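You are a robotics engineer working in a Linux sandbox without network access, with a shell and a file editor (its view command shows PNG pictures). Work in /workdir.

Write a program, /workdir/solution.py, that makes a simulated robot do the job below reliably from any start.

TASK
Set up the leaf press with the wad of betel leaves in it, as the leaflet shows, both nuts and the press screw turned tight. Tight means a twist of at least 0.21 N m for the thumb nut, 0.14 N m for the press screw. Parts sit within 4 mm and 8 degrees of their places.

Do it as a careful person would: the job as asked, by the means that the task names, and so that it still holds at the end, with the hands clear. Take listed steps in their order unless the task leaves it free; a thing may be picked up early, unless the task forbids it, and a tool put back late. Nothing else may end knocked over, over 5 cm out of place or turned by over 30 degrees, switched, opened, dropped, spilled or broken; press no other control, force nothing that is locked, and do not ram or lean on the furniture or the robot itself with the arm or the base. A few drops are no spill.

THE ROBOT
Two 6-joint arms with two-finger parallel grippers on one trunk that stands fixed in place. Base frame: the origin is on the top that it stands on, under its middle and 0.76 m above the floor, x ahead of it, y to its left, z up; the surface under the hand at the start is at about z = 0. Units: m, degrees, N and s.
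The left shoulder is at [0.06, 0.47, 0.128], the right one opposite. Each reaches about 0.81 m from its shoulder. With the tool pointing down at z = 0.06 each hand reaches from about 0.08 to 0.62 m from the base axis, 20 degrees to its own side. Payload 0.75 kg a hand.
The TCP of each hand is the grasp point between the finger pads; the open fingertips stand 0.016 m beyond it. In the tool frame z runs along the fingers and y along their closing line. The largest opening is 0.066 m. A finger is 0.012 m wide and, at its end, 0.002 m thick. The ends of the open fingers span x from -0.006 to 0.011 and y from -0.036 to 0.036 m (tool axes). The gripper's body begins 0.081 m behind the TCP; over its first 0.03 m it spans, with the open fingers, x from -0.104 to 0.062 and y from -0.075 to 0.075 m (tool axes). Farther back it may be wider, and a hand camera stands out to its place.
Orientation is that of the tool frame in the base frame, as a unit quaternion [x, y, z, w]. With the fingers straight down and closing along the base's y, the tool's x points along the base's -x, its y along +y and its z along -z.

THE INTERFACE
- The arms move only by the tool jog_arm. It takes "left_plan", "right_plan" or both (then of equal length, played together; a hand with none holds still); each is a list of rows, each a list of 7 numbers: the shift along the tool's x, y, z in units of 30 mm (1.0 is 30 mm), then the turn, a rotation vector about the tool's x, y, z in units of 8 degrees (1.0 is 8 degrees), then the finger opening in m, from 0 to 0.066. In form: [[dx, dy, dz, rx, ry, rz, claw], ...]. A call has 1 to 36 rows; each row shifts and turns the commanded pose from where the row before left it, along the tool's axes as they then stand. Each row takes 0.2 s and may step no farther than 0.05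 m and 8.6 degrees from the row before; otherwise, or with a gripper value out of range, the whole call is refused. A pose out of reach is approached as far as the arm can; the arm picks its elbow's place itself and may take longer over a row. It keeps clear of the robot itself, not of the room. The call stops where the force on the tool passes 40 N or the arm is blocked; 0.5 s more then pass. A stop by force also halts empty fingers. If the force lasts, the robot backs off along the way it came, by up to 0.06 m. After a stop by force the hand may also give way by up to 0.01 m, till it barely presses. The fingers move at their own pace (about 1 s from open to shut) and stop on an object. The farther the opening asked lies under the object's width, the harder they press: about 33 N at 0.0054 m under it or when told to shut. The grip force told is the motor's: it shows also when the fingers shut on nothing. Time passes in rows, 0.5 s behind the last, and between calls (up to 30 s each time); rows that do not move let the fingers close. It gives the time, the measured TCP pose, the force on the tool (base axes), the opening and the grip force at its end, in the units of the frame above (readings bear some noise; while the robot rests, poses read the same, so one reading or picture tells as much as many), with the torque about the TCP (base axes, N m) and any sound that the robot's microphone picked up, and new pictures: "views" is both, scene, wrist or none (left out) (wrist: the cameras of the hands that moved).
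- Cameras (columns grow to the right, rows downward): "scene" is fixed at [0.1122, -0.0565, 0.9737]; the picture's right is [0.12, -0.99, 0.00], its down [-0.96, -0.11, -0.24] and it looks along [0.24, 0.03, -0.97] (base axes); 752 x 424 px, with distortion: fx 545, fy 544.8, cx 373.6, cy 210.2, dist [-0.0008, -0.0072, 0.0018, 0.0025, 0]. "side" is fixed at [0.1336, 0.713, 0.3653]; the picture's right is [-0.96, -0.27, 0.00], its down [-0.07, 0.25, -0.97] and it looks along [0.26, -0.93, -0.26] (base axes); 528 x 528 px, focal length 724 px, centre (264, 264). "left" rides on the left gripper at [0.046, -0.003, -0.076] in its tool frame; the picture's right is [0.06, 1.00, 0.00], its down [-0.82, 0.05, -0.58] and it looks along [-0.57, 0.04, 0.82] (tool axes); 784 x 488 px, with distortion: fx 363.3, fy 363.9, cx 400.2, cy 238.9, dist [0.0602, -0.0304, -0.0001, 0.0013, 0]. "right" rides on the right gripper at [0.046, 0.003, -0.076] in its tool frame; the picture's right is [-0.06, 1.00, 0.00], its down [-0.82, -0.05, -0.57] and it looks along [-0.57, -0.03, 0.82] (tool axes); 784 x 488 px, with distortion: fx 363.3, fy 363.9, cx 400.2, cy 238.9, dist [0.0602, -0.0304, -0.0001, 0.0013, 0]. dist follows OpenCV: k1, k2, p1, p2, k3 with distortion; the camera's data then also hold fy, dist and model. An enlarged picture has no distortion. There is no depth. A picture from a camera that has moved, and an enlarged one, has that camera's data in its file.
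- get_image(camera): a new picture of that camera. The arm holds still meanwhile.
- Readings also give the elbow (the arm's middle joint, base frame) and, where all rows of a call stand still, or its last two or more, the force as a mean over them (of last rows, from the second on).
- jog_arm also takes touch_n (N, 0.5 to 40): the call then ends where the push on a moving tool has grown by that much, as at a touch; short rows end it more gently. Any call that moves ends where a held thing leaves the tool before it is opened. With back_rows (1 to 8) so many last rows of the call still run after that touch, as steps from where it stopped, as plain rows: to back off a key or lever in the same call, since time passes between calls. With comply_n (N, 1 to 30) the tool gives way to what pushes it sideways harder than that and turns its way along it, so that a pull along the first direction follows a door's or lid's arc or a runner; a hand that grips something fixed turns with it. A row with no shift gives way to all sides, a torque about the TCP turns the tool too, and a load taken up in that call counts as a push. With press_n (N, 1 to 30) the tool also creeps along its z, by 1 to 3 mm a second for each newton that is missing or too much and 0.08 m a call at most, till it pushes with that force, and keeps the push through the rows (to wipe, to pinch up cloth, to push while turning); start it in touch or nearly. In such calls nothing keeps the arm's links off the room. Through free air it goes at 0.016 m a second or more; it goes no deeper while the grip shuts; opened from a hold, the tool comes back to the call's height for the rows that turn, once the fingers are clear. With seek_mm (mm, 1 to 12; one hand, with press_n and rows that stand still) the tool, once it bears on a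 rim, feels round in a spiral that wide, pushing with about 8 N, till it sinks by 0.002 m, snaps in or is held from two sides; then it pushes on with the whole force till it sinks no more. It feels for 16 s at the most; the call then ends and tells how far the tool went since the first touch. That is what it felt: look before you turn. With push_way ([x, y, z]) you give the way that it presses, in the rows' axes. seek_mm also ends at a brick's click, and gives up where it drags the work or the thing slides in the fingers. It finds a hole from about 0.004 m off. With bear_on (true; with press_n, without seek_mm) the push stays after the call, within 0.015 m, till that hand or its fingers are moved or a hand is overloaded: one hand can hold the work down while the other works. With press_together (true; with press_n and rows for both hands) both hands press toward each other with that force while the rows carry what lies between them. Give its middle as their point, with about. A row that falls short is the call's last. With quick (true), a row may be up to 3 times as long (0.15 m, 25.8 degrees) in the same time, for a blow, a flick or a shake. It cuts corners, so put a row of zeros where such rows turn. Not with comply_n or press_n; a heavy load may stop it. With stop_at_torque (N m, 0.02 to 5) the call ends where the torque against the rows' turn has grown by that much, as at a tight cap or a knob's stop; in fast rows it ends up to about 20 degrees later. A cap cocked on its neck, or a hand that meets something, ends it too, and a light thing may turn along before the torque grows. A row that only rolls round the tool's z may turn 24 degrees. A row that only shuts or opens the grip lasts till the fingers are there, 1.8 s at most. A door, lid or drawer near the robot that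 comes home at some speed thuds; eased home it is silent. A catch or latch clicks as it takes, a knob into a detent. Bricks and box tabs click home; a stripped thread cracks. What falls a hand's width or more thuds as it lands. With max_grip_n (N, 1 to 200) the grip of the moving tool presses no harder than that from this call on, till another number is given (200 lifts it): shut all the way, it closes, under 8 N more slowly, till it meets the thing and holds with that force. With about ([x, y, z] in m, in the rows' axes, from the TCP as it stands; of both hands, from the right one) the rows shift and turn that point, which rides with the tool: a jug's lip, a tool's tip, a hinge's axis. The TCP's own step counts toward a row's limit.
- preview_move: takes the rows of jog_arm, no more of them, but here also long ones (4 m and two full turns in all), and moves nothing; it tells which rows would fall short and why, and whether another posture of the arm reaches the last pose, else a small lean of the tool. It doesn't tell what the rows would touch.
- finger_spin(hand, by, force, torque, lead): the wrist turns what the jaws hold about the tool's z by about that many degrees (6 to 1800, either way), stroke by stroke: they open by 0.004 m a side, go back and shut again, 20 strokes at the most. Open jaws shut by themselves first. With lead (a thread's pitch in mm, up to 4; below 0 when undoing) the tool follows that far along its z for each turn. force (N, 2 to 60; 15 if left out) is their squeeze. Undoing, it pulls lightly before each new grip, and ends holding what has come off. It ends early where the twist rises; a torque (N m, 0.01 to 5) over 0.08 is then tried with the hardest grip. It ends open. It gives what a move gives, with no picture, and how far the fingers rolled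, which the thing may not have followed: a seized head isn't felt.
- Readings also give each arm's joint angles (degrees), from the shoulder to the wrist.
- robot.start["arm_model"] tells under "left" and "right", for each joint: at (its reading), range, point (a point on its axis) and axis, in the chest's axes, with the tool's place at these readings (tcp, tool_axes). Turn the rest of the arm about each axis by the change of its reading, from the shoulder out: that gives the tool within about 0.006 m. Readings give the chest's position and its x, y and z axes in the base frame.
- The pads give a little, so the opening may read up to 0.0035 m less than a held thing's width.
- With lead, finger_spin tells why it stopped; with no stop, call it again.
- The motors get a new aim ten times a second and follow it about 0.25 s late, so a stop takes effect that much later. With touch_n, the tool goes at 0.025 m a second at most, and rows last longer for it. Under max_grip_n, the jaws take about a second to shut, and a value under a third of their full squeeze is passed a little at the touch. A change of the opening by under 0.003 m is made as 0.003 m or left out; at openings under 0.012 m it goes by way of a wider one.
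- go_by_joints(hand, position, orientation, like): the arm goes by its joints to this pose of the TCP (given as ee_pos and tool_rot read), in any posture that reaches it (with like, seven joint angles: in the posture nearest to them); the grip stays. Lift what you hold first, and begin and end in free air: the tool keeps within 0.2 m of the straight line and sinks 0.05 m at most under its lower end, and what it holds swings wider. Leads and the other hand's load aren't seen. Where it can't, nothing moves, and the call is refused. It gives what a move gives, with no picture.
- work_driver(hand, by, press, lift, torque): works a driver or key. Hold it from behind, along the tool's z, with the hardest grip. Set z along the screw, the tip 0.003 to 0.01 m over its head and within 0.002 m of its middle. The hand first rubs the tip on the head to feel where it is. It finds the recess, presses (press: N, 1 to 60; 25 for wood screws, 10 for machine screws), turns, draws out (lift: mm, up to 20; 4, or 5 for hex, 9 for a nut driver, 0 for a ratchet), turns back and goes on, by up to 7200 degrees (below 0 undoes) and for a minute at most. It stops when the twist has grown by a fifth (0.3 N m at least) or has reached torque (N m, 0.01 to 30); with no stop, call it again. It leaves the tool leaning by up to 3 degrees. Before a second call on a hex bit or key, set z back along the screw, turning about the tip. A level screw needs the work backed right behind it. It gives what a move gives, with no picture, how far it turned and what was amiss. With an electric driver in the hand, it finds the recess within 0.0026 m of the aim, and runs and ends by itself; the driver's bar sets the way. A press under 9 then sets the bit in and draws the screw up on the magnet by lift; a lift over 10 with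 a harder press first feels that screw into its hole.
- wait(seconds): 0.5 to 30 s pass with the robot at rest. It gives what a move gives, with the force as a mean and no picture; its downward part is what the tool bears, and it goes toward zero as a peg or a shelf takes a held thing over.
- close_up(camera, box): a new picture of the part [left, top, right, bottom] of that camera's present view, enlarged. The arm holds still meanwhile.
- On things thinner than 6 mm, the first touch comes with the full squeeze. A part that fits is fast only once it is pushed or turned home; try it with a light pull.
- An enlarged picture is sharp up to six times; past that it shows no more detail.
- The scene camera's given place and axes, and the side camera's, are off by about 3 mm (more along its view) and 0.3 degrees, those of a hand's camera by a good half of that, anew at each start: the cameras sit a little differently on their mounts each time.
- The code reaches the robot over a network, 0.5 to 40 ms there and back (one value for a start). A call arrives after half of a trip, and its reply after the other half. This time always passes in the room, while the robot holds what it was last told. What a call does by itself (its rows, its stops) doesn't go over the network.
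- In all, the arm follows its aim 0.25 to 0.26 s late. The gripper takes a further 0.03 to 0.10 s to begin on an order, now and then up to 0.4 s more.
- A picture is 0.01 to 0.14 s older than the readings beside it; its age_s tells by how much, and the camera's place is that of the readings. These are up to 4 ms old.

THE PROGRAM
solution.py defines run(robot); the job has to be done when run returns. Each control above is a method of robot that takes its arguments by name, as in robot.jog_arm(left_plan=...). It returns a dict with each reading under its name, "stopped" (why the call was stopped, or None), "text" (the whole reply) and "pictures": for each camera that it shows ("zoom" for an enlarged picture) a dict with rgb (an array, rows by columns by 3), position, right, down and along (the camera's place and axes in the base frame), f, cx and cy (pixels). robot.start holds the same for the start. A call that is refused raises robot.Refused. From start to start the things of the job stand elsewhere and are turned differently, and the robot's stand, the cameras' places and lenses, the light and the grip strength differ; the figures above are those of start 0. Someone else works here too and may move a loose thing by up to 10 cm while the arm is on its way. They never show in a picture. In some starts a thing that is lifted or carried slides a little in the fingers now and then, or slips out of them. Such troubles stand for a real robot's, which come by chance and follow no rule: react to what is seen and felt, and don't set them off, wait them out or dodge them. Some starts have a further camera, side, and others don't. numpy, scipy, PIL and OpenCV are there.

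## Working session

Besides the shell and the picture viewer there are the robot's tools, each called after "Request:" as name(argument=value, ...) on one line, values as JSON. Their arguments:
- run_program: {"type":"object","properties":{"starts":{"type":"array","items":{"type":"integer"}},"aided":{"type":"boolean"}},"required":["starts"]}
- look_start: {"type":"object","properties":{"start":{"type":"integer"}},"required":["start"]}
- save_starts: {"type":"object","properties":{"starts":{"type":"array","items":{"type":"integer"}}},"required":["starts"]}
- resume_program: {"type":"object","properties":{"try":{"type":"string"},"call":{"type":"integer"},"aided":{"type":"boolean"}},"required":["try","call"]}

Start 0 reads:
clock: 0.0
left_ee_pos: [0.334, 0.1129, 0.2204]
left_tool_rot: [0.004, 1.0, 0.008, -0.007]
left_ft_force: [0.6, -0.2, 0.0]
left_moment: [0.0, 0.05, 0.05]
left_grip_width: 0.066
left_finger_force: 0.0
left_joint angles: [52.5, 19.4, 0.0, 65.0, 0.1, 96.8, 52.1]
left_elbow: [0.155, 0.346, 0.391]
right_ee_pos: [0.3401, -0.2429, 0.2502]
right_tool_rot: [-0.002, 1.0, -0.006, -0.007]
right_ft_force: [0.5, -0.4, 0.3]
right_moment: [0.0, 0.05, -0.01]
right_grip_width: 0.066
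right_finger_force: 0.2
right_joint angles: [39.0, 1.1, 0.0, 84.5, 0.0, 95.6, 38.8]
right_elbow: [0.1112, -0.4289, 0.427]
chest position: [0.0, 0.0002, 0.128]
chest axes: [[1.0, 0.0, 0.0], [0.0, 1.0, 0.0], [0.0, 0.0, 1.0]]
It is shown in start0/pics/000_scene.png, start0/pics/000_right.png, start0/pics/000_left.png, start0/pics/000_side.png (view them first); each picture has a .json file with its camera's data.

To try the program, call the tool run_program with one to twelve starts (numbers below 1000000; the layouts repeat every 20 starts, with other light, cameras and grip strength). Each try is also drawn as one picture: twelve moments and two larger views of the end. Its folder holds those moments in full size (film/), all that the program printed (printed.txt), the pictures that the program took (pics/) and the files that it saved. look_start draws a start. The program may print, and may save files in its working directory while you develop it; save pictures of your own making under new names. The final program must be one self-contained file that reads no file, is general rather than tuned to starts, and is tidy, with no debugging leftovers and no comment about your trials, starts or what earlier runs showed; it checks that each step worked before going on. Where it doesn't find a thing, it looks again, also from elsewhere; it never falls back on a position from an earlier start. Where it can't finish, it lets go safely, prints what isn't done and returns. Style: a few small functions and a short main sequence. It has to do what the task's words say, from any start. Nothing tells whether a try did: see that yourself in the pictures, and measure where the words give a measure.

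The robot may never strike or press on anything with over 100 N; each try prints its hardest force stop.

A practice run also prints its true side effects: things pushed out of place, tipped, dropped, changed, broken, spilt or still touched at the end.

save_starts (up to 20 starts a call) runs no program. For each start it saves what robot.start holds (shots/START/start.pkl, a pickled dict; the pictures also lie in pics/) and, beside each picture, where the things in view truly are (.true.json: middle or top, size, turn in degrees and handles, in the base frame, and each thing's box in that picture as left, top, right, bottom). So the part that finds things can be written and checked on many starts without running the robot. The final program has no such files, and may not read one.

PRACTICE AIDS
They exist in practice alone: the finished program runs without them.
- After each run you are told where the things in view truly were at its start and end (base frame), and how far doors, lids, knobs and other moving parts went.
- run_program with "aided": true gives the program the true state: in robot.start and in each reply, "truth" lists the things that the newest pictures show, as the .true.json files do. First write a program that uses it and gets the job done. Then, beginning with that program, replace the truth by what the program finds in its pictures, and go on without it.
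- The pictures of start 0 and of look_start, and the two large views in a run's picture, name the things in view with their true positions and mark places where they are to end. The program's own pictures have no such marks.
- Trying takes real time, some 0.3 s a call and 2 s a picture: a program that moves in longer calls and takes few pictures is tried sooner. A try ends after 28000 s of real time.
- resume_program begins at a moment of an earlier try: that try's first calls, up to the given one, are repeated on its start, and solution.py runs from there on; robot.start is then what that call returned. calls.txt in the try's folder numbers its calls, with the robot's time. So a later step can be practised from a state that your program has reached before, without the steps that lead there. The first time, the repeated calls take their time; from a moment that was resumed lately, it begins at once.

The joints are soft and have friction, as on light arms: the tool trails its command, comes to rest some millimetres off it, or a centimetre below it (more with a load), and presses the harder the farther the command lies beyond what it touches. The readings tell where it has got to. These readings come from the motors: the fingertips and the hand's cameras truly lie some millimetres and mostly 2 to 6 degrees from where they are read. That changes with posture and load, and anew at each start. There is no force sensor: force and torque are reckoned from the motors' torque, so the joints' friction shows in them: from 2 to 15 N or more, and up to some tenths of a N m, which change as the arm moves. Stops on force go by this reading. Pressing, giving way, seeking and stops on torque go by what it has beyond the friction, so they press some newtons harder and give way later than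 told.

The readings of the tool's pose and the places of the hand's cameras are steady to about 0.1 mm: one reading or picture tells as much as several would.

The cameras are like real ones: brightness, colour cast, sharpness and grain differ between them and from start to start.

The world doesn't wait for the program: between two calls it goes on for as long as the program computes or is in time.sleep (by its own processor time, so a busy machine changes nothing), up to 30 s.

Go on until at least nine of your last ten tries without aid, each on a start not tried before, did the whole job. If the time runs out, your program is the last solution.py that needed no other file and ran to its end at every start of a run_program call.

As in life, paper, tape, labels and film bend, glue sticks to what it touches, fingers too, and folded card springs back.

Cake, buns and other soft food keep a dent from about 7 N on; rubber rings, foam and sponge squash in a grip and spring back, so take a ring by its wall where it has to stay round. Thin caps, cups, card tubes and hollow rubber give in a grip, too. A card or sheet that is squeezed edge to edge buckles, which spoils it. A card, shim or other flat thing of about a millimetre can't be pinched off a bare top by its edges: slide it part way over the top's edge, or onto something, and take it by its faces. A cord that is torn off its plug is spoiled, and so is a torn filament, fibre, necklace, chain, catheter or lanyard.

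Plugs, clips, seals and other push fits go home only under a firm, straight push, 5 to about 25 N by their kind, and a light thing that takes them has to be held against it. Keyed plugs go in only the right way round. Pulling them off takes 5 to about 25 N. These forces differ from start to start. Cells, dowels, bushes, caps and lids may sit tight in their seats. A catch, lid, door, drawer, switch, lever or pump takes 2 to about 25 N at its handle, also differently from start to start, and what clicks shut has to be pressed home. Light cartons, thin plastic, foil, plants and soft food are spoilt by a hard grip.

```bash
cd /workdir; ls -laR . | head -50; cat start0/pics/*.json; nproc; free -g; python3 -V
```

```text
.:
total 16
drwxr-xr-x  4 agent agent 4096 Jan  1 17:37 .
drwxr-xr-x 22 root  root  4096 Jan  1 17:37 ..
drwxr-xr-x  2 agent agent 4096 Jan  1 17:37 pics
drwxr-xr-x  3 agent agent 4096 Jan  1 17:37 start0

./pics:
total 8
drwxr-xr-x 2 agent agent 4096 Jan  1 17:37 .
drwxr-xr-x 4 agent agent 4096 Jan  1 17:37 ..

./start0:
total 12
drwxr-xr-x 3 agent agent 4096 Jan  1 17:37 .
drwxr-xr-x 4 agent agent 4096 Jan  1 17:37 ..
drwxr-xr-x 2 agent agent 4096 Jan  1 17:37 pics

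./start0/pics:
total 2152
drwxr-xr-x 2 agent agent   4096 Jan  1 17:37 .
drwxr-xr-x 3 agent agent   4096 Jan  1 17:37 ..
-rw-r--r-- 1 agent agent    276 Jan  1  1970 000_left.json
-rw-r--r-- 1 agent agent 537314 Jan  1  1970 000_left.png
-rw-r--r-- 1 agent agent    279 Jan  1  1970 000_right.json
-rw-r--r-- 1 agent agent 572436 Jan  1  1970 000_right.png
-rw-r--r-- 1 agent agent    277 Jan  1  1970 000_scene.json
-rw-r--r-- 1 agent agent 536995 Jan  1  1970 000_scene.png
-rw-r--r-- 1 agent agent    196 Jan  1  1970 000_side.json
-rw-r--r-- 1 agent agent 522127 Jan  1  1970 000_side.png
{"position": [0.2888, 0.109, 0.2966], "right": [-0.0515, 0.9985, 0.0171], "down": [0.8252, 0.0329, 0.5639], "along": [0.5625, 0.0431, -0.8257], "f": 363.3, "cx": 400.2, "cy": 238.9, "fy": 363.9, "dist": [0.0602, -0.0304, -0.0001, 0.0013, 0], "model": "radial", "age_s": 0.107}{"position": [0.2936, -0.2393, 0.3268], "right": [0.058, 0.9982, -0.0133], "down": [0.8256, -0.0405, 0.5629], "along": [0.5613, -0.0437, -0.8264], "f": 363.3, "cx": 400.2, "cy": 238.9, "fy": 363.9, "dist": [0.0602, -0.0304, -0.0001, 0.0013, 0], "model": "radial", "age_s": 0.105}{"position": [0.1122, -0.0565, 0.9737], "right": [0.1158, -0.9933, 0.0], "down": [-0.9643, -0.1125, -0.2396], "along": [0.238, 0.0278, -0.9709], "f": 545.0, "cx": 373.6, "cy": 210.2, "fy": 544.8, "dist": [-0.0008, -0.0072, 0.0018, 0.0025, 0], "model": "radial", "age_s": 0.133}{"position": [0.1336, 0.713, 0.3653], "right": [-0.9617, -0.274, 0.0], "down": [-0.0704, 0.2471, -0.9664], "along": [0.2648, -0.9294, -0.257], "f": 724.1, "cx": 264.0, "cy": 264.0, "age_s": 0.105}2
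               total        used        free      shared  buff/cache   available
Mem:               3           0           3           0           0           3
Swap:              0           0           0
Python 3.13.15
```

View /workdir/start0/pics/000_scene.png

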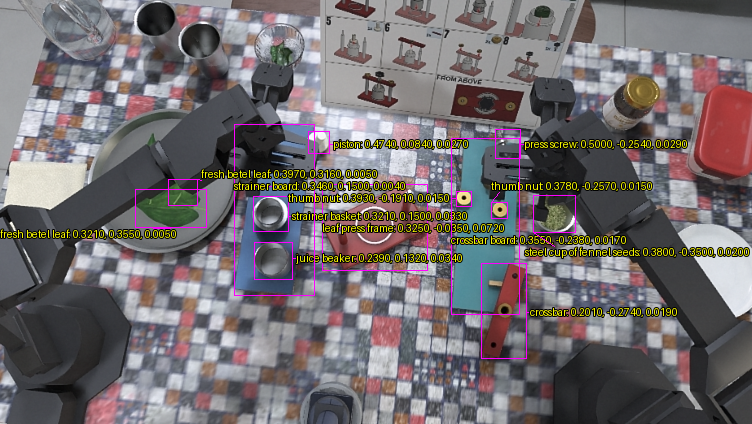

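View /workdir/start0/pics/000_right.png

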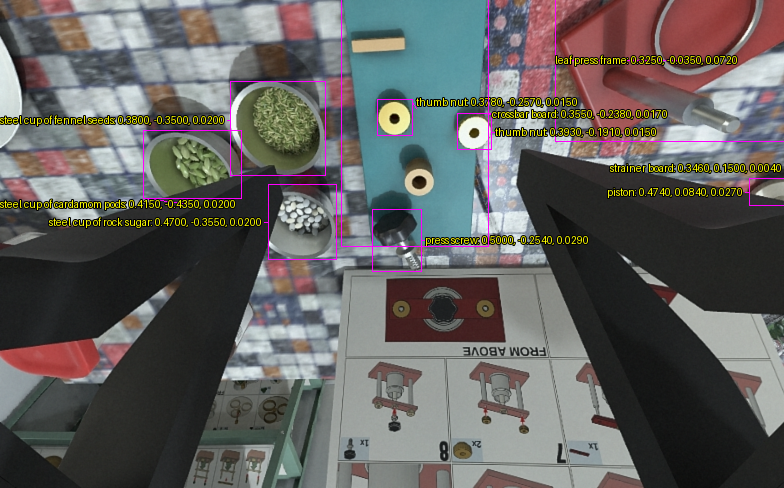

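View /workdir/start0/pics/000_left.png

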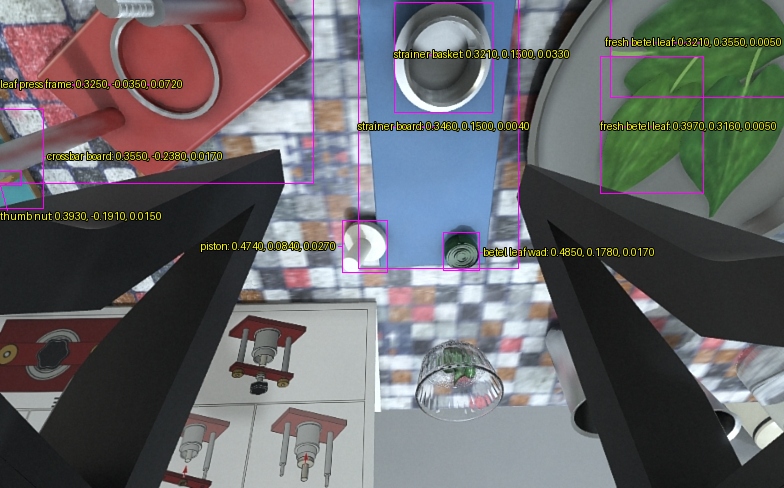

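View /workdir/start0/pics/000_side.png

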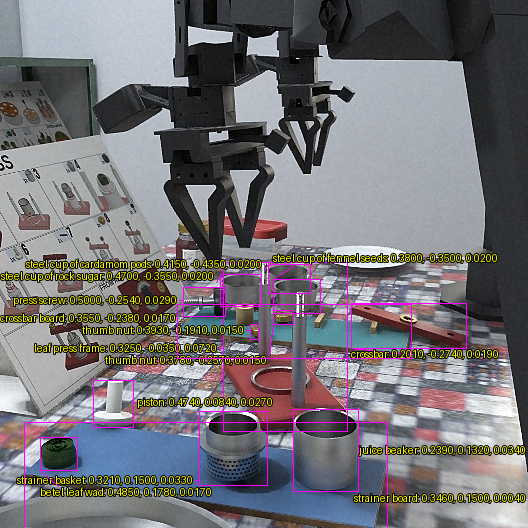

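Request:
save_starts(starts=[0,1,2,3,4,5,6,7,8,9,10,11,12,13,14,15,16,17,18,19])

```text
shots/0: start.pkl, pics/000_scene.true.json, pics/000_right.true.json, pics/000_left.true.json, pics/000_side.true.json
shots/1: start.pkl, pics/000_scene.true.json, pics/000_right.true.json, pics/000_left.true.json, pics/000_side.true.json
shots/2: start.pkl, pics/000_scene.true.json, pics/000_right.true.json, pics/000_left.true.json, pics/000_side.true.json
shots/3: start.pkl, pics/000_scene.true.json, pics/000_right.true.json, pics/000_left.true.json, pics/000_side.true.json
shots/4: start.pkl, pics/000_scene.true.json, pics/000_right.true.json, pics/000_left.true.json, pics/000_side.true.json
shots/5: start.pkl, pics/000_scene.true.json, pics/000_right.true.json, pics/000_left.true.json, pics/000_side.true.json
shots/6: start.pkl, pics/000_scene.true.json, pics/000_right.true.json, pics/000_left.true.json, pics/000_side.true.json
shots/7: start.pkl, pics/000_scene.true.json, pics/000_right.true.json, pics/000_left.true.json, pics/000_side.true.json
shots/8: start.pkl, pics/000_scene.true.json, pics/000_right.true.json, pics/000_left.true.json, pics/000_side.true.json
shots/9: start.pkl, pics/000_scene.true.json, pics/000_right.true.json, pics/000_left.true.json, pics/000_side.true.json
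shots/10: start.pkl, pics/000_scene.true.json, pics/000_right.true.json, pics/000_left.true.json, pics/000_side.true.json
shots/11: start.pkl, pics/000_scene.true.json, pics/000_right.true.json, pics/000_left.true.json, pics/000_side.true.json
shots/12: start.pkl, pics/000_scene.true.json, pics/000_right.true.json, pics/000_left.true.json, pics/000_side.true.json
shots/13: start.pkl, pics/000_scene.true.json, pics/000_right.true.json, pics/000_left.true.json, pics/000_side.true.json
shots/14: start.pkl, pics/000_scene.true.json, pics/000_right.true.json, pics/000_left.true.json, pics/000_side.true.json
shots/15: start.pkl, pics/000_scene.true.json, pics/000_right.true.json, pics/000_left.true.json, pics/000_side.true.json
shots/16: start.pkl, pics/000_scene.true.json, pics/000_right.true.json, pics/000_left.true.json, pics/000_side.true.json
shots/17: start.pkl, pics/000_scene.true.json, pics/000_right.true.json, pics/000_left.true.json, pics/000_side.true.json
shots/18: start.pkl, pics/000_scene.true.json, pics/000_right.true.json, pics/000_left.true.json, pics/000_side.true.json
shots/19: start.pkl, pics/000_scene.true.json, pics/000_right.true.json, pics/000_left.true.json, pics/000_side.true.json
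```

```bash
cd /workdir; ls -R shots | head -40; cat shots/0/pics/*scene*.true.json; python3 -c "
import pickle
d=pickle.load(open('shots/0/start.pkl','rb'))
for k,v in d.items():
    if k=='pictures':
        for c,p in v.items(): print(c,{a:(b if a!='rgb' else b.shape) for a,b in p.items()})
    else: print(k,':',v)
"; pip list 2>/dev/null
```

```text
shots:
0
1
10
11
12
13
14
15
16
17
18
19
2
3
4
5
6
7
8
9

shots/0:
pics
start.pkl

shots/0/pics:
000_left.json
000_left.png
000_left.true.json
000_right.json
000_right.png
000_right.true.json
000_scene.json
000_scene.png
000_scene.true.json
000_side.json
000_side.png
000_side.true.json

{"time_s": 0.0, "things": [{"name": "leaf press frame", "centre": [0.325, -0.035, 0.072], "size": [0.17, 0.096, 0.143], "yaw": -57.0, "tilt": 0, "foot_top_z": [0.0, 0.143], "box": [322, 184, 427, 270]}, {"name": "juice beaker", "centre": [0.239, 0.132, 0.034], "size": [0.058, 0.058, 0.052], "yaw": 110.0, "tilt": 0, "foot_top_z": [0.008, 0.06], "box": [254, 242, 292, 279]}, {"name": "strainer basket", "centre": [0.321, 0.15, 0.033], "size": [0.062, 0.062, 0.049], "yaw": -89.0, "tilt": 0, "foot_top_z": [0.008, 0.057], "box": [253, 196, 288, 231]}, {"name": "betel leaf wad", "centre": [0.485, 0.178, 0.017], "size": [0.034, 0.033, 0.018], "yaw": 10.0, "tilt": 0, "foot_top_z": [0.008, 0.026]}, {"name": "piston", "centre": [0.474, 0.084, 0.027], "size": [0.041, 0.041, 0.044], "yaw": 63.0, "tilt": 16, "foot_top_z": [-0.002, 0.056], "box": [308, 131, 329, 153]}, {"name": "crossbar", "centre": [0.201, -0.274, 0.019], "size": [0.16, 0.03, 0.014], "yaw": 168.0, "tilt": 9, "foot_top_z": [0.0, 0.038], "box": [481, 263, 526, 358]}, {"name": "thumb nut", "centre": [0.378, -0.257, 0.015], "size": [0.028, 0.028, 0.014], "yaw": 36.0, "tilt": 0, "foot_top_z":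 [0.008, 0.022], "box": [491, 202, 507, 218]}, {"name": "thumb nut", "centre": [0.393, -0.191, 0.015], "size": [0.028, 0.028, 0.014], "yaw": -28.0, "tilt": 0, "foot_top_z": [0.008, 0.022], "box": [456, 191, 471, 206]}, {"name": "press screw", "centre": [0.5, -0.254, 0.029], "size": [0.042, 0.042, 0.062], "yaw": 112.0, "tilt": 90, "foot_top_z": [0.001, 0.057], "box": [495, 129, 520, 158]}, {"name": "strainer board", "centre": [0.346, 0.15, 0.004], "size": [0.105, 0.32, 0.008], "yaw": -89.0, "tilt": 0, "foot_top_z": [0.0, 0.008], "box": [234, 124, 314, 295]}, {"name": "crossbar board", "centre": [0.355, -0.238, 0.017], "size": [0.105, 0.32, 0.034], "yaw": -90.0, "tilt": 0, "foot_top_z": [0.0, 0.034], "box": [451, 138, 519, 314]}, {"name": "steel cup of fennel seeds", "centre": [0.38, -0.35, 0.02], "size": [0.074, 0.072, 0.04], "yaw": -90.0, "tilt": 0, "foot_top_z": [0.0, 0.04], "box": [533, 195, 575, 232]}, {"name": "steel cup of rock sugar", "centre": [0.47, -0.355, 0.02], "size": [0.074, 0.072, 0.04], "yaw": -90.0, "tilt": 0, "foot_top_z": [0.0, 0.04]}, {"name": "fresh betel leaf", "centre": [0.397, 0.316, 0.005], "corners": [[0.453, 0.306, 0.004], [0.369, 0.357, 0.004], [0.327, 0.336, 0.005], [0.402, 0.29, 0.005]], "top_z": 0.006, "own_corners": [[0.359, 0.355, 0.005], [0.345, 0.306, 0.006], [0.402, 0.29, 0.005], [0.416, 0.337, 0.004]], "lies_open": 1.0, "box": [168, 179, 197, 205]}, {"name": "fresh betel leaf", "centre": [0.321, 0.355, 0.005], "corners": [[0.36, 0.316, 0.004], [0.324, 0.42, 0.004], [0.292, 0.365, 0.005], [0.321, 0.275, 0.004]], "top_z": 0.006, "own_corners": [[0.297, 0.298, 0.004], [0.355, 0.304, 0.005], [0.324, 0.42, 0.004], [0.321, 0.42, 0.004]], "lies_open": 1.0, "box": [135, 189, 206, 227]}, {"name": "steel cup of cardamom pods", "centre": [0.415,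 -0.435, 0.02], "size": [0.074, 0.072, 0.04], "yaw": -90.0, "tilt": 0, "foot_top_z": [0.0, 0.04]}]}stopped : None
text : clock: 0.0
left_ee_pos: [0.334, 0.1129, 0.2204]
left_tool_rot: [0.004, 1.0, 0.008, -0.007]
left_ft_force: [0.6, -0.2, 0.0]
left_moment: [0.0, 0.05, 0.05]
left_grip_width: 0.066
left_finger_force: 0.0
left_joint angles: [52.5, 19.4, 0.0, 65.0, 0.1, 96.8, 52.1]
left_elbow: [0.155, 0.346, 0.391]
right_ee_pos: [0.3401, -0.2429, 0.2502]
right_tool_rot: [-0.002, 1.0, -0.006, -0.007]
right_ft_force: [0.5, -0.4, 0.3]
right_moment: [0.0, 0.05, -0.01]
right_grip_width: 0.066
right_finger_force: 0.2
right_joint angles: [39.0, 1.1, 0.0, 84.5, 0.0, 95.6, 38.8]
right_elbow: [0.1112, -0.4289, 0.427]
chest position: [0.0, 0.0002, 0.128]
chest axes: [[1.0, 0.0, 0.0], [0.0, 1.0, 0.0], [0.0, 0.0, 1.0]]
clock : 0.0
left_ee_pos : [0.334, 0.1129, 0.2204]
left_tool_rot : [0.004, 1.0, 0.008, -0.007]
left_ft_force : [0.6, -0.2, 0.0]
left_moment : [0.0, 0.05, 0.05]
left_grip_width : 0.066
left_finger_force : 0.0
left_joint angles : [52.5, 19.4, 0.0, 65.0, 0.1, 96.8, 52.1]
left_elbow : [0.155, 0.346, 0.391]
right_ee_pos : [0.3401, -0.2429, 0.2502]
right_tool_rot : [-0.002, 1.0, -0.006, -0.007]
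right_ft_force : [0.5, -0.4, 0.3]
right_moment : [0.0, 0.05, -0.01]
right_grip_width : 0.066
right_finger_force : 0.2
right_joint angles : [39.0, 1.1, 0.0, 84.5, 0.0, 95.6, 38.8]
right_elbow : [0.1112, -0.4289, 0.427]
chest position : [0.0, 0.0002, 0.128]
chest axes : [[1.0, 0.0, 0.0], [0.0, 1.0, 0.0], [0.0, 0.0, 1.0]]
scene {'position': array([ 0.1122, -0.0565,  0.9737]), 'right': array([ 0.1158, -0.9933,  0.    ]), 'down': array([-0.9643, -0.1125, -0.2396]), 'along': array([ 0.238 ,  0.0278, -0.9709]), 'f': 545.0, 'cx': 373.6, 'cy': 210.2, 'fy': 544.8, 'dist': array([-0.0008, -0.0072,  0.0018,  0.0025,  0.    ]), 'model': 'radial', 'age_s': 0.133, 'rgb': (424, 752, 3)}
right {'position': array([ 0.2936, -0.2393,  0.3268]), 'right': array([ 0.058 ,  0.9982, -0.0133]), 'down': array([ 0.8256, -0.0405,  0.5629]), 'along': array([ 0.5613, -0.0437, -0.8264]), 'f': 363.3, 'cx': 400.2, 'cy': 238.9, 'fy': 363.9, 'dist': array([ 0.0602, -0.0304, -0.0001,  0.0013,  0.    ]), 'model': 'radial', 'age_s': 0.105, 'rgb': (488, 784, 3)}
left {'position': array([0.2888, 0.109 , 0.2966]), 'right': array([-0.0515,  0.9985,  0.0171]), 'down': array([0.8252, 0.0329, 0.5639]), 'along': array([ 0.5625,  0.0431, -0.8257]), 'f': 363.3, 'cx': 400.2, 'cy': 238.9, 'fy': 363.9, 'dist': array([ 0.0602, -0.0304, -0.0001,  0.0013,  0.    ]), 'model': 'radial', 'age_s': 0.107, 'rgb': (488, 784, 3)}
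side {'position': array([0.1336, 0.713 , 0.3653]), 'right': array([-0.9617, -0.274 ,  0.    ]), 'down': array([-0.0704,  0.2471, -0.9664]), 'along': array([ 0.2648, -0.9294, -0.257 ]), 'f': 724.1, 'cx': 264.0, 'cy': 264.0, 'age_s': 0.105, 'rgb': (528, 528, 3)}
arm_model : {'left': {'at': [52.48, 19.45, 0.0, 64.99, 0.09, 96.82, 52.06], 'range': [[-175.0, 175.0], [-104.0, 70.0], [0.0, 0.0], [2.0, 178.0], [-175.0, 175.0], [-105.0, 126.0], [-175.0, 175.0]], 'point': [[0.06, 0.47, -0.048], [0.06, 0.47, 0.0], [0.06, 0.47, 0.0], [0.155, 0.3462, 0.2631], [0.2763, 0.1884, 0.2825], [0.3369, 0.1094, 0.2922], [0.3354, 0.1111, 0.1874]], 'axis': [[0.0, 0.0, -1.0], [0.7931, 0.6091, 0.0], [0.0, 0.0, 0.0], [0.7931, 0.6091, 0.0], [-0.6062, 0.7894, -0.0969], [0.7932, 0.609, -0.0015], [0.0145, -0.0165, 0.9998]], 'slides': [False, False, False, False, False, False, False], 'tcp': [0.3341, 0.1127, 0.0925], 'tool_axes': [[-0.9999, 0.0065, 0.0138], [0.0067, 0.9998, 0.0164], [-0.0137, 0.0165, -0.9998]]}, 'right': {'at': [39.04, 1.12, 0.0, 84.46, -0.01, 95.57, 38.81], 'range': [[-175.0, 175.0], [-104.0, 70.0], [0.0, 0.0], [2.0, 178.0], [-175.0, 175.0], [-105.0, 126.0], [-175.0, 175.0]], 'point': [[0.06, -0.47, -0.048], [0.06, -0.47, 0.0], [0.06, -0.47, 0.0], [0.1108, -0.4288, 0.2988], [0.2657, -0.3032, 0.3142], [0.3431, -0.2404, 0.3219], [0.3415, -0.2417, 0.2172]], 'axis': [[0.0, 0.0, 1.0], [-0.6299, 0.7767, 0.0], [0.0, 0.0, 0.0], [-0.6299, 0.7767, 0.0], [0.7744, 0.628, 0.077], [-0.6299, 0.7767, -0.0001], [-0.0155, -0.0127, -0.9998]], 'slides': [False, False, False, False, False, False, False], 'tcp': [0.3401, -0.243, 0.1222], 'tool_axes': [[-0.9999, -0.0031, 0.0147], [-0.0033, 0.9999, -0.0126], [-0.0147, -0.0127, -0.9998]]}}
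```

```bash
cd /workdir; python3 -c "
import cv2,scipy,numpy,PIL;print(cv2.__version__,scipy.__version__,numpy.__version__,PIL.__version__)
import importlib
for m in ['matplotlib','sklearn','torch','skimage','numba','mujoco']:
    try: importlib.import_module(m);print(m,'ok')
    except Exception as e: print(m,'no')
"; which gcc g++ cc
mkdir -p v; python3 -c "
import cv2,numpy as np
for k in range(0,20,6):
    ims=[cv2.imread(f'shots/{s}/pics/000_scene.png') for s in range(k,min(20,k+6))]
    while len(ims)<6: ims.append(ims[0]*0)
    cv2.imwrite(f'v/sc{k}.png',np.vstack([np.hstack(ims[i:i+2]) for i in (0,2,4)]))
"
```

```text
4.12.0 1.16.1 2.3.5 12.3.0
matplotlib no
sklearn no
torch no
skimage no
numba no
mujoco okwhich: no gcc in (/usr/local/sbin:/usr/local/bin:/usr/sbin:/usr/bin:/sbin:/bin)
which: no g++ in (/usr/local/sbin:/usr/local/bin:/usr/sbin:/usr/bin:/sbin:/bin)
which: no cc in (/usr/local/sbin:/usr/local/bin:/usr/sbin:/usr/bin:/sbin:/bin)
```

View /workdir/v/sc0.png

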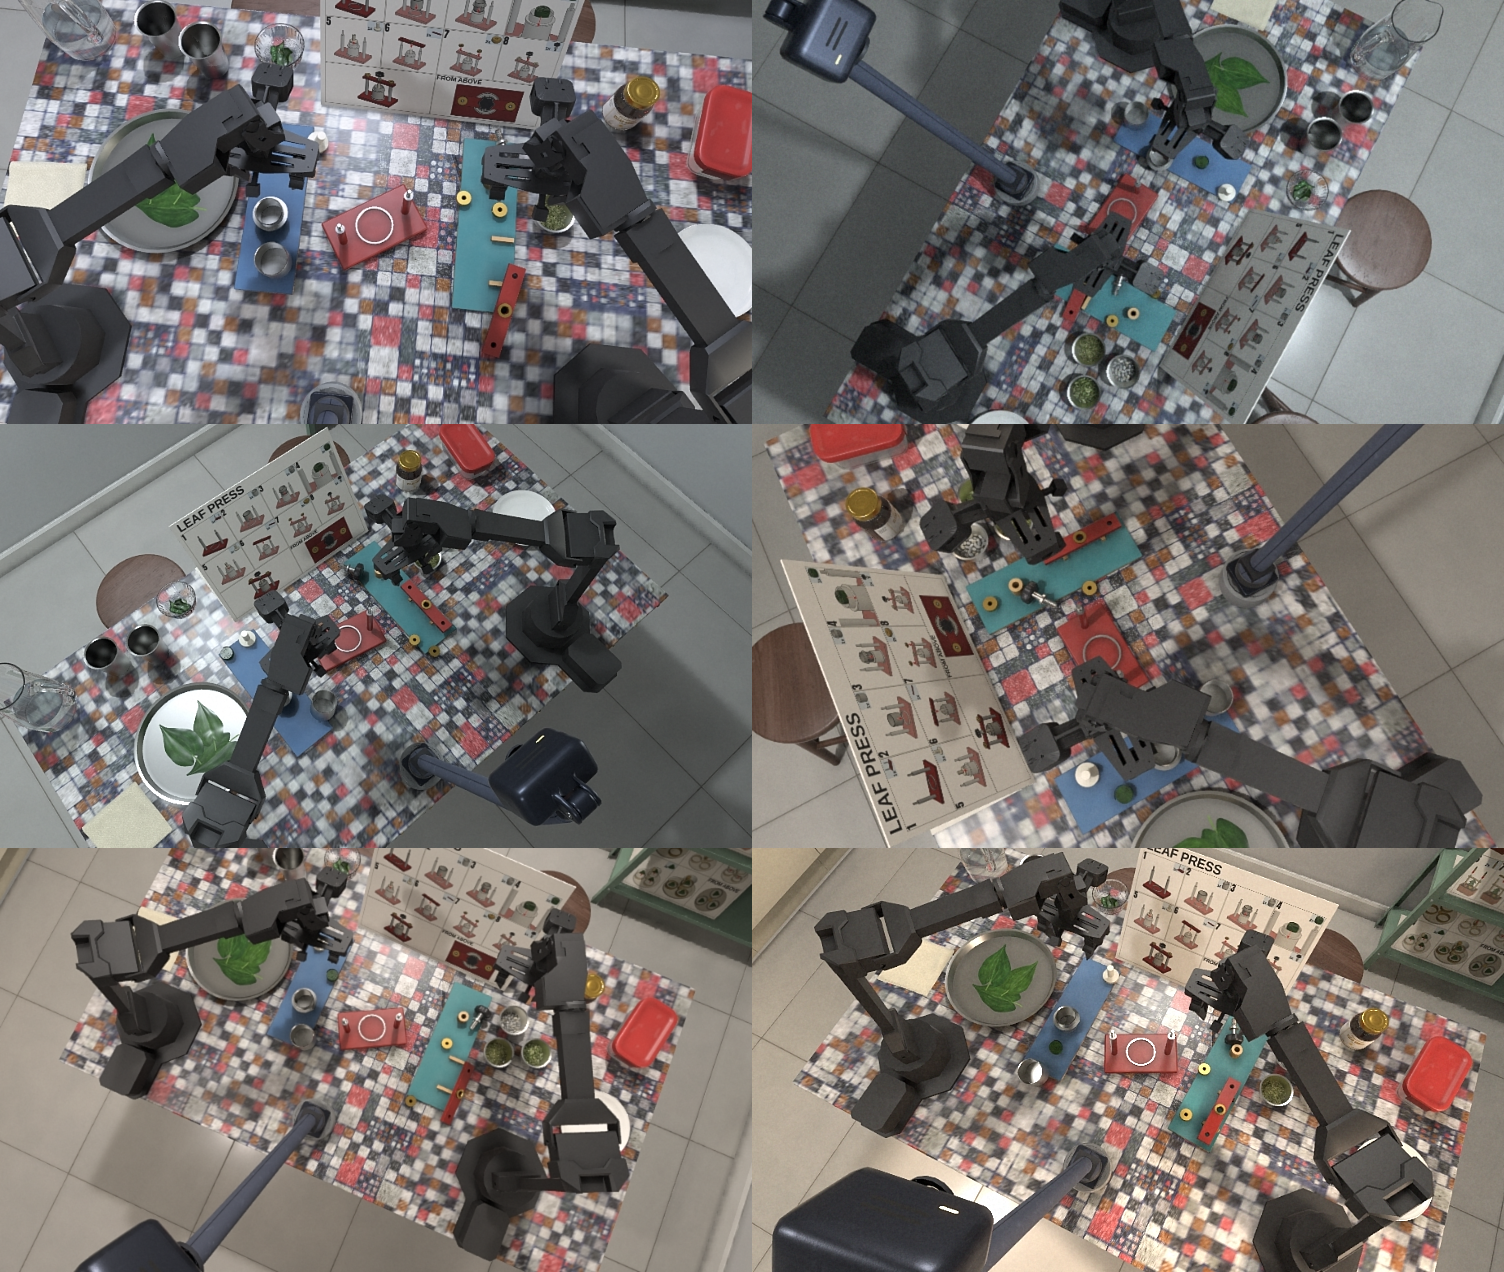

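```bash
cd /workdir; cat > tab.py <<'E'
import json,glob,pickle,numpy as np
names=['leaf press frame','juice beaker','strainer basket','betel leaf wad','piston','crossbar','thumb nut','press screw','strainer board','crossbar board']
T={}
for s in range(20):
    th=[]
    for f in glob.glob(f'shots/{s}/pics/*.true.json'):
        for t in json.load(open(f))['things']:
            if not any(t['name']==u['name'] and t['centre']==u['centre'] for u in th): th.append(t)
    T[s]=th
if __name__=='__main__':
  for n in names:
    print('##',n)
    for s in range(20):
        print(s,'|'.join(f"{t['centre']} y{t['yaw']} t{t['tilt']} {t['foot_top_z']}" for t in T[s] if t['name']==n))
  print(set(t['name'] for s in T for t in T[s]))
  print(set((t['name'],tuple(t['size'])) for s in T for t in T[s] if t['name'] in names))
  print(set(k for s in T for t in T[s] for k in t))
E
python3 tab.py
```

```text
## leaf press frame
0 [0.325, -0.035, 0.072] y-57.0 t0 [0.0, 0.143]
1 [0.248, 0.055, 0.072] y-96.0 t0 [0.0, 0.143]
2 [0.342, -0.062, 0.072] y-102.0 t0 [0.0, 0.143]
3 [0.301, -0.004, 0.072] y-87.0 t0 [0.0, 0.143]
4 [0.265, -0.039, 0.072] y-61.0 t0 [0.0, 0.143]
5 [0.287, 0.01, 0.072] y-64.0 t0 [0.0, 0.143]
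6 [0.299, 0.063, 0.072] y-82.0 t0 [0.0, 0.143]
7 [0.29, -0.015, 0.072] y-73.0 t0 [0.0, 0.143]
8 [0.29, 0.0, 0.072] y-76.0 t0 [0.0, 0.143]
9 [0.259, -0.1, 0.072] y-106.0 t0 [0.0, 0.143]
10 [0.355, 0.048, 0.072] y-113.0 t0 [0.0, 0.143]
11 [0.35, 0.033, 0.072] y-88.0 t0 [0.0, 0.143]
12 [0.325, 0.062, 0.072] y-89.0 t0 [0.0, 0.143]
13 [0.277, -0.048, 0.072] y-97.0 t0 [0.0, 0.143]
14 [0.277, 0.015, 0.072] y-95.0 t0 [0.0, 0.143]
15 [0.289, 0.022, 0.072] y-99.0 t0 [0.0, 0.143]
16 [0.301, -0.105, 0.072] y-99.0 t0 [0.0, 0.143]
17 [0.296, -0.051, 0.072] y-112.0 t0 [0.0, 0.143]
18 [0.248, 0.052, 0.072] y-85.0 t0 [0.0, 0.143]
19 [0.25, -0.059, 0.072] y80.0 t0 [0.0, 0.143]
## juice beaker
0 [0.239, 0.132, 0.034] y110.0 t0 [0.008, 0.06]
1 [0.17, 0.271, 0.034] y-171.0 t0 [0.008, 0.06]
2 [0.246, 0.085, 0.032] y153.0 t14 [-0.003, 0.066]
3 [0.169, 0.159, 0.034] y-13.0 t0 [0.008, 0.06]
4 [0.173, 0.106, 0.034] y91.0 t0 [0.008, 0.06]
5 [0.132, 0.206, 0.032] y-82.0 t14 [-0.001, 0.065]
6 [0.187, 0.247, 0.034] y-89.0 t0 [0.008, 0.06]
7 [0.13, 0.216, 0.031] y-50.0 t13 [-0.003, 0.066]
8 [0.133, 0.204, 0.032] y126.0 t14 [-0.003, 0.067]
9 [0.152, 0.082, 0.034] y126.0 t0 [0.008, 0.06]
10 [0.18, 0.293, 0.031] y-166.0 t13 [-0.002, 0.065]
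11 [0.213, 0.254, 0.034] y-66.0 t0 [0.008, 0.06]
12 [0.24, 0.25, 0.034] y-90.0 t0 [0.008, 0.06]
13 [0.131, 0.13, 0.031] y-77.0 t13 [-0.002, 0.065]
14 [0.151, 0.132, 0.031] y27.0 t12 [-0.003, 0.065]
15 [0.177, 0.182, 0.034] y-139.0 t0 [0.008, 0.06]
16 [0.232, 0.09, 0.034] y-41.0 t0 [0.008, 0.06]
17 [0.189, 0.117, 0.034] y93.0 t0 [0.008, 0.06]
18 [0.167, 0.209, 0.034] y96.0 t0 [0.008, 0.06]
19 [0.249, 0.131, 0.034] y-86.0 t0 [0.008, 0.06]
## strainer basket
0 [0.321, 0.15, 0.033] y-89.0 t0 [0.008, 0.057]
1 [0.265, 0.208, 0.033] y-23.0 t0 [0.008, 0.057]
2 [0.33, 0.15, 0.033] y-90.0 t0 [0.008, 0.057]
3 [0.29, 0.196, 0.033] y-89.0 t0 [0.008, 0.057]
4 [0.258, 0.142, 0.033] y53.0 t0 [0.008, 0.057]
5 [0.28, 0.2, 0.033] y-90.0 t0 [0.008, 0.057]
6 [0.348, 0.233, 0.033] y-22.0 t0 [0.008, 0.057]
7 [0.248, 0.196, 0.033] y-30.0 t0 [0.008, 0.057]
8 [0.245, 0.164, 0.033] y103.0 t0 [0.008, 0.057]
9 [0.272, 0.035, 0.031] y6.0 t20 [-0.004, 0.065]
10 [0.33, 0.25, 0.033] y-90.0 t0 [0.008, 0.057]
11 [0.33, 0.25, 0.033] y-90.0 t0 [0.008, 0.057]
12 [0.342, 0.212, 0.033] y83.0 t0 [0.008, 0.057]
13 [0.25, 0.151, 0.033] y-5.0 t0 [0.008, 0.057]
14 [0.253, 0.195, 0.033] y-114.0 t0 [0.008, 0.057]
15 [0.278, 0.21, 0.033] y-102.0 t0 [0.008, 0.057]
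16 [0.335, 0.036, 0.03] y83.0 t18 [-0.004, 0.064]
17 [0.296, 0.136, 0.033] y-89.0 t0 [0.008, 0.057]
18 [0.258, 0.244, 0.033] y-66.0 t0 [0.008, 0.057]
19 [0.343, 0.096, 0.033] y-29.0 t0 [0.008, 0.057]
## betel leaf wad
0 [0.485, 0.178, 0.017] y10.0 t0 [0.008, 0.026]
1 [0.355, 0.25, 0.017] y-90.0 t0 [0.008, 0.026]
2 [0.498, 0.185, 0.017] y174.0 t0 [0.008, 0.026]
3 [0.381, 0.227, 0.017] y-175.0 t0 [0.008, 0.026]
4 [0.35, 0.109, 0.017] y-96.0 t0 [0.008, 0.026]
5 [0.211, 0.195, 0.017] y-138.0 t0 [0.008, 0.026]
6 [0.435, 0.19, 0.014] y-74.0 t23 [-0.002, 0.031]
7 [0.355, 0.2, 0.017] y-90.0 t0 [0.008, 0.026]
8 [0.355, 0.2, 0.017] y-90.0 t0 [0.008, 0.026]
9 [0.352, 0.069, 0.017] y24.0 t0 [0.008, 0.026]
10 [0.405, 0.25, 0.017] y-90.0 t0 [0.008, 0.026]
11 [0.403, 0.227, 0.017] y67.0 t0 [0.008, 0.026]
12 [0.425, 0.278, 0.017] y87.0 t0 [0.008, 0.026]
13 [0.348, 0.178, 0.017] y11.0 t0 [0.008, 0.026]
14 [0.355, 0.149, 0.017] y-11.0 t0 [0.008, 0.026]
15 [0.351, 0.171, 0.017] y139.0 t0 [0.008, 0.026]
16 [0.409, 0.074, 0.017] y31.0 t0 [0.008, 0.026]
17 [0.364, 0.12, 0.017] y173.0 t0 [0.008, 0.026]
18 [0.341, 0.202, 0.017] y-117.0 t0 [0.008, 0.026]
19 [0.428, 0.126, 0.017] y-14.0 t0 [0.008, 0.026]
## piston
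0 [0.474, 0.084, 0.027] y63.0 t16 [-0.002, 0.056]
1 [0.44, 0.214, 0.03] y-7.0 t0 [0.008, 0.053]
2 [0.499, 0.125, 0.03] y-124.0 t0 [0.008, 0.053]
3 [0.421, 0.168, 0.03] y-72.0 t0 [0.008, 0.053]
4 [0.418, 0.175, 0.03] y8.0 t0 [0.008, 0.053]
5 [0.44, 0.164, 0.03] y-1.0 t0 [0.008, 0.053]
6 [0.26, 0.235, 0.03] y-140.0 t0 [0.008, 0.053]
7 [0.447, 0.135, 0.027] y-108.0 t19 [-0.002, 0.057]
8 [0.432, 0.161, 0.03] y83.0 t0 [0.008, 0.053]
9 [0.418, 0.083, 0.03] y-115.0 t0 [0.008, 0.053]
10 [0.473, 0.209, 0.03] y-86.0 t0 [0.008, 0.053]
11 [0.472, 0.281, 0.03] y-90.0 t0 [0.008, 0.053]
12 [0.505, 0.238, 0.03] y-75.0 t0 [0.008, 0.053]
13 [0.435, 0.084, 0.027] y-151.0 t18 [-0.003, 0.057]
14 [0.425, 0.2, 0.03] y-90.0 t0 [0.008, 0.053]
15 [0.456, 0.173, 0.03] y-176.0 t0 [0.008, 0.053]
16 [0.354, 0.125, 0.03] y179.0 t0 [0.008, 0.053]
17 [0.44, 0.138, 0.03] y-89.0 t0 [0.008, 0.053]
18 [0.448, 0.243, 0.03] y119.0 t0 [0.008, 0.053]
19 [0.483, 0.146, 0.03] y-86.0 t0 [0.008, 0.053]
## crossbar
0 [0.201, -0.274, 0.019] y168.0 t9 [0.0, 0.038]
1 [0.248, -0.137, 0.015] y95.0 t0 [0.008, 0.022]
2 [0.285, -0.266, 0.025] y0.0 t0 [0.018, 0.032]
3 [0.235, -0.216, 0.025] y0.0 t0 [0.018, 0.032]
4 [0.199, -0.301, 0.015] y179.0 t39 [0.0, 0.03]
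5 [0.236, -0.205, 0.025] y-5.0 t0 [0.018, 0.032]
6 [0.207, -0.148, 0.025] y-1.0 t0 [0.018, 0.032]
7 [0.192, -0.25, 0.02] y24.0 t37 [0.0, 0.04]
8 [0.427, -0.144, 0.015] y-79.0 t0 [0.008, 0.022]
9 [0.183, -0.353, 0.013] y170.0 t12 [0.0, 0.025]
10 [0.289, -0.169, 0.025] y-1.0 t0 [0.018, 0.032]
11 [0.242, -0.158, 0.021] y78.0 t28 [0.008, 0.034]
12 [0.249, -0.135, 0.021] y-86.0 t27 [0.008, 0.034]
13 [0.204, -0.263, 0.025] y-2.0 t0 [0.018, 0.032]
14 [0.235, -0.216, 0.025] y0.0 t0 [0.018, 0.032]
15 [0.25, -0.18, 0.015] y-90.0 t0 [0.008, 0.022]
16 [0.205, -0.331, 0.019] y-10.0 t9 [0.0, 0.039]
17 [0.197, -0.296, 0.016] y0.0 t51 [0.0, 0.032]
18 [0.228, -0.169, 0.025] y3.0 t0 [0.018, 0.032]
19 [0.281, -0.261, 0.025] y-1.0 t0 [0.018, 0.032]
## thumb nut
0 [0.378, -0.257, 0.015] y36.0 t0 [0.008, 0.022]|[0.393, -0.191, 0.015] y-28.0 t0 [0.008, 0.022]
1 [0.346, -0.171, 0.015] y7.0 t0 [0.008, 0.022]|[0.401, -0.073, 0.01] y-13.0 t42 [-0.007, 0.028]
2 [0.186, -0.206, 0.008] y6.0 t11 [-0.001, 0.018]|[0.236, -0.186, 0.015] y-56.0 t0 [0.008, 0.022]
3 [0.263, -0.126, 0.008] y175.0 t11 [-0.001, 0.018]|[0.437, -0.183, 0.015] y-162.0 t0 [0.008, 0.022]
4 [0.136, -0.2, 0.008] y75.0 t11 [-0.002, 0.018]|[0.303, -0.227, 0.015] y-19.0 t0 [0.008, 0.022]
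5 [0.196, -0.143, 0.015] y-95.0 t0 [0.008, 0.022]|[0.312, -0.139, 0.015] y158.0 t0 [0.008, 0.022]
6 [0.131, -0.102, 0.01] y-30.0 t42 [-0.007, 0.028]|[0.324, -0.081, 0.015] y161.0 t0 [0.008, 0.022]
7 [0.168, -0.149, 0.015] y-171.0 t0 [0.008, 0.022]|[0.307, -0.156, 0.015] y2.0 t0 [0.008, 0.022]
8 [0.363, -0.228, 0.015] y-89.0 t0 [0.008, 0.022]|[0.232, -0.146, 0.015] y-179.0 t0 [0.008, 0.022]
9 [0.324, -0.309, 0.015] y-173.0 t0 [0.008, 0.022]|[0.248, -0.237, 0.015] y24.0 t0 [0.008, 0.022]
10 [0.262, -0.113, 0.015] y-177.0 t0 [0.008, 0.022]|[0.35, -0.109, 0.015] y22.0 t0 [0.008, 0.022]
11 [0.35, -0.098, 0.015] y-117.0 t0 [0.008, 0.022]|[0.301, -0.101, 0.015] y-94.0 t0 [0.008, 0.022]
12 [0.361, -0.074, 0.012] y-151.0 t47 [-0.008, 0.031]|[0.426, -0.172, 0.015] y-98.0 t0 [0.008, 0.022]
13 [0.182, -0.175, 0.011] y161.0 t50 [-0.007, 0.03]|[0.393, -0.264, 0.015] y-130.0 t0 [0.008, 0.022]
14 [0.317, -0.126, 0.008] y41.0 t10 [-0.002, 0.019]|[0.24, -0.166, 0.015] y-62.0 t0 [0.008, 0.022]
15 [0.323, -0.223, 0.015] y64.0 t0 [0.008, 0.022]|[0.31, -0.138, 0.015] y17.0 t0 [0.008, 0.022]
16 [0.267, -0.252, 0.015] y-15.0 t0 [0.008, 0.022]|[0.511, -0.248, 0.015] y-162.0 t0 [0.008, 0.022]
17 [0.154, -0.176, 0.008] y-31.0 t11 [-0.002, 0.019]|[0.438, -0.285, 0.015] y89.0 t0 [0.008, 0.022]
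18 [0.179, -0.112, 0.015] y-87.0 t0 [0.008, 0.022]|[0.424, -0.115, 0.015] y84.0 t0 [0.008, 0.022]
19 [0.487, -0.281, 0.015] y50.0 t0 [0.008, 0.022]|[0.279, -0.188, 0.015] y114.0 t0 [0.008, 0.022]
## press screw
0 [0.5, -0.254, 0.029] y112.0 t90 [0.001, 0.057]
1 [0.318, -0.087, 0.02] y-78.0 t85 [-0.004, 0.043]
2 [0.481, -0.183, 0.029] y23.0 t90 [0.008, 0.05]
3 [0.351, -0.145, 0.029] y126.0 t90 [0.008, 0.05]
4 [0.389, -0.273, 0.029] y-103.0 t90 [0.003, 0.055]
5 [0.427, -0.166, 0.029] y20.0 t90 [0.008, 0.05]
6 [0.445, -0.088, 0.029] y165.0 t90 [0.008, 0.05]
7 [0.443, -0.218, 0.029] y78.0 t90 [0.008, 0.05]
8 [0.31, -0.143, 0.029] y178.0 t90 [0.008, 0.05]
9 [0.422, -0.29, 0.029] y-73.0 t90 [0.005, 0.054]
10 [0.409, -0.107, 0.029] y-128.0 t90 [0.008, 0.05]
11 [0.464, -0.144, 0.029] y-29.0 t90 [0.008, 0.05]
12 [0.461, -0.094, 0.029] y-130.0 t90 [0.008, 0.05]
13 [0.312, -0.201, 0.029] y88.0 t90 [0.008, 0.05]
14 [0.434, -0.195, 0.029] y157.0 t90 [0.008, 0.05]
15 [0.381, -0.213, 0.029] y140.0 t90 [0.008, 0.05]
16 [0.404, -0.19, 0.031] y43.0 t180 [0.0, 0.062]
17 [0.34, -0.196, 0.029] y103.0 t90 [-0.001, 0.059]
18 [0.246, -0.07, 0.018] y146.0 t81 [-0.016, 0.052]
19 [0.398, -0.217, 0.029] y141.0 t90 [0.002, 0.057]
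## strainer board
0 [0.346, 0.15, 0.004] y-89.0 t0 [0.0, 0.008]
1 [0.305, 0.25, 0.004] y-90.0 t0 [0.0, 0.008]
2 [0.355, 0.15, 0.004] y-90.0 t0 [0.0, 0.008]
3 [0.315, 0.196, 0.004] y-89.0 t0 [0.0, 0.008]
4 [0.305, 0.15, 0.004] y-90.0 t0 [0.0, 0.008]
5 [0.305, 0.2, 0.004] y-90.0 t0 [0.0, 0.008]
6 [0.302, 0.248, 0.004] y-89.0 t0 [0.0, 0.008]
7 [0.305, 0.2, 0.004] y-90.0 t0 [0.0, 0.008]
8 [0.305, 0.2, 0.004] y-90.0 t0 [0.0, 0.008]
9 [0.303, 0.098, 0.004] y-88.0 t0 [0.0, 0.008]
10 [0.355, 0.25, 0.004] y-90.0 t0 [0.0, 0.008]
11 [0.355, 0.25, 0.004] y-90.0 t0 [0.0, 0.008]
12 [0.355, 0.25, 0.004] y-90.0 t0 [0.0, 0.008]
13 [0.305, 0.15, 0.004] y-90.0 t0 [0.0, 0.008]
14 [0.305, 0.2, 0.004] y-90.0 t0 [0.0, 0.008]
15 [0.305, 0.2, 0.004] y-90.0 t0 [0.0, 0.008]
16 [0.358, 0.099, 0.004] y-90.0 t0 [0.0, 0.008]
17 [0.32, 0.136, 0.004] y-89.0 t0 [0.0, 0.008]
18 [0.308, 0.237, 0.004] y-94.0 t0 [0.0, 0.008]
19 [0.364, 0.138, 0.004] y-86.0 t0 [0.0, 0.008]
## crossbar board
0 [0.355, -0.238, 0.017] y-90.0 t0 [0.0, 0.034]
1 [0.305, -0.132, 0.017] y-91.0 t0 [0.0, 0.034]
2 [0.355, -0.238, 0.017] y-90.0 t0 [0.0, 0.034]
3 [0.305, -0.188, 0.017] y-90.0 t0 [0.0, 0.034]
4 [0.305, -0.238, 0.017] y-90.0 t0 [0.0, 0.034]
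5 [0.308, -0.183, 0.017] y-95.0 t0 [0.0, 0.034]
6 [0.309, -0.127, 0.017] y-91.0 t0 [0.0, 0.034]
7 [0.304, -0.188, 0.017] y-89.0 t0 [0.0, 0.034]
8 [0.299, -0.177, 0.017] y-93.0 t0 [0.0, 0.034]
9 [0.296, -0.291, 0.017] y-91.0 t0 [0.0, 0.034]
10 [0.359, -0.142, 0.017] y-91.0 t0 [0.0, 0.034]
11 [0.338, -0.134, 0.017] y-94.0 t0 [0.0, 0.034]
12 [0.346, -0.133, 0.017] y-89.0 t0 [0.0, 0.034]
13 [0.274, -0.237, 0.017] y-92.0 t0 [0.0, 0.034]
14 [0.305, -0.188, 0.017] y-90.0 t0 [0.0, 0.034]
15 [0.305, -0.188, 0.017] y-90.0 t0 [0.0, 0.034]
16 [0.355, -0.288, 0.017] y-90.0 t0 [0.0, 0.034]
17 [0.305, -0.238, 0.017] y-90.0 t0 [0.0, 0.034]
18 [0.296, -0.137, 0.017] y-87.0 t0 [0.0, 0.034]
19 [0.351, -0.234, 0.017] y-91.0 t0 [0.0, 0.034]
{'crossbar board', 'leaf press frame', 'leaflet', 'piston', 'thumb nut', 'lid', 'betel leaf wad', 'steel cup of cardamom pods', 'honey jar', 'strainer basket', 'steel thali', 'crossbar', 'steel cup of rock sugar', 'juice beaker', 'strainer board', 'steel cup of fennel seeds', 'press screw', 'fresh betel leaf'}
{('thumb nut', (0.028, 0.028, 0.014)), ('crossbar', (0.16, 0.03, 0.014)), ('press screw', (0.042, 0.042, 0.062)), ('juice beaker', (0.058, 0.058, 0.052)), ('strainer board', (0.105, 0.32, 0.008)), ('crossbar board', (0.105, 0.32, 0.034)), ('piston', (0.041, 0.041, 0.044)), ('strainer basket', (0.062, 0.062, 0.049)), ('leaf press frame', (0.17, 0.096, 0.143)), ('betel leaf wad', (0.034, 0.033, 0.018))}
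{'size', 'centre', 'own_corners', 'corners', 'yaw', 'box', 'foot_top_z', 'lies_open', 'name', 'top_z', 'tilt'}
```

```bash
cd /workdir; cat > solution.py <<'E'
import numpy as np, cv2
def run(robot):
    def cu(cam, box, name):
        r = robot.close_up(camera=cam, box=box)
        p = r['pictures']['zoom']
        print(name, {k:(v if k!='rgb' else v.shape) for k,v in p.items()}, r['text'][:300], list(r.keys()))
        cv2.imwrite(name+'.png', p['rgb'][:,:,::-1])
    print([m for m in dir(robot) if not m.startswith('_')])
    cu('scene',[20,130,300,424],'lf_all')
    cu('scene',[30,130,230,260],'lf_a')
    cu('scene',[60,220,260,340],'lf_b')
    cu('scene',[90,300,290,420],'lf_c')
    cu('scene',[230,70,410,220],'parts')
    cu('scene',[300,160,400,260],'frame')
E
python3 -c "
import cv2,numpy as np
for k in range(0,20,6):
    ims=[cv2.imread(f'shots/{s}/pics/000_side.png') for s in range(k,min(20,k+6))]
    print([i is not None for i in ims])
"
```

```text
[True, True, True, True, True, True]
[True, True, True, True, True, True]
[True, True, True, True, True, True]
[True, True]
```

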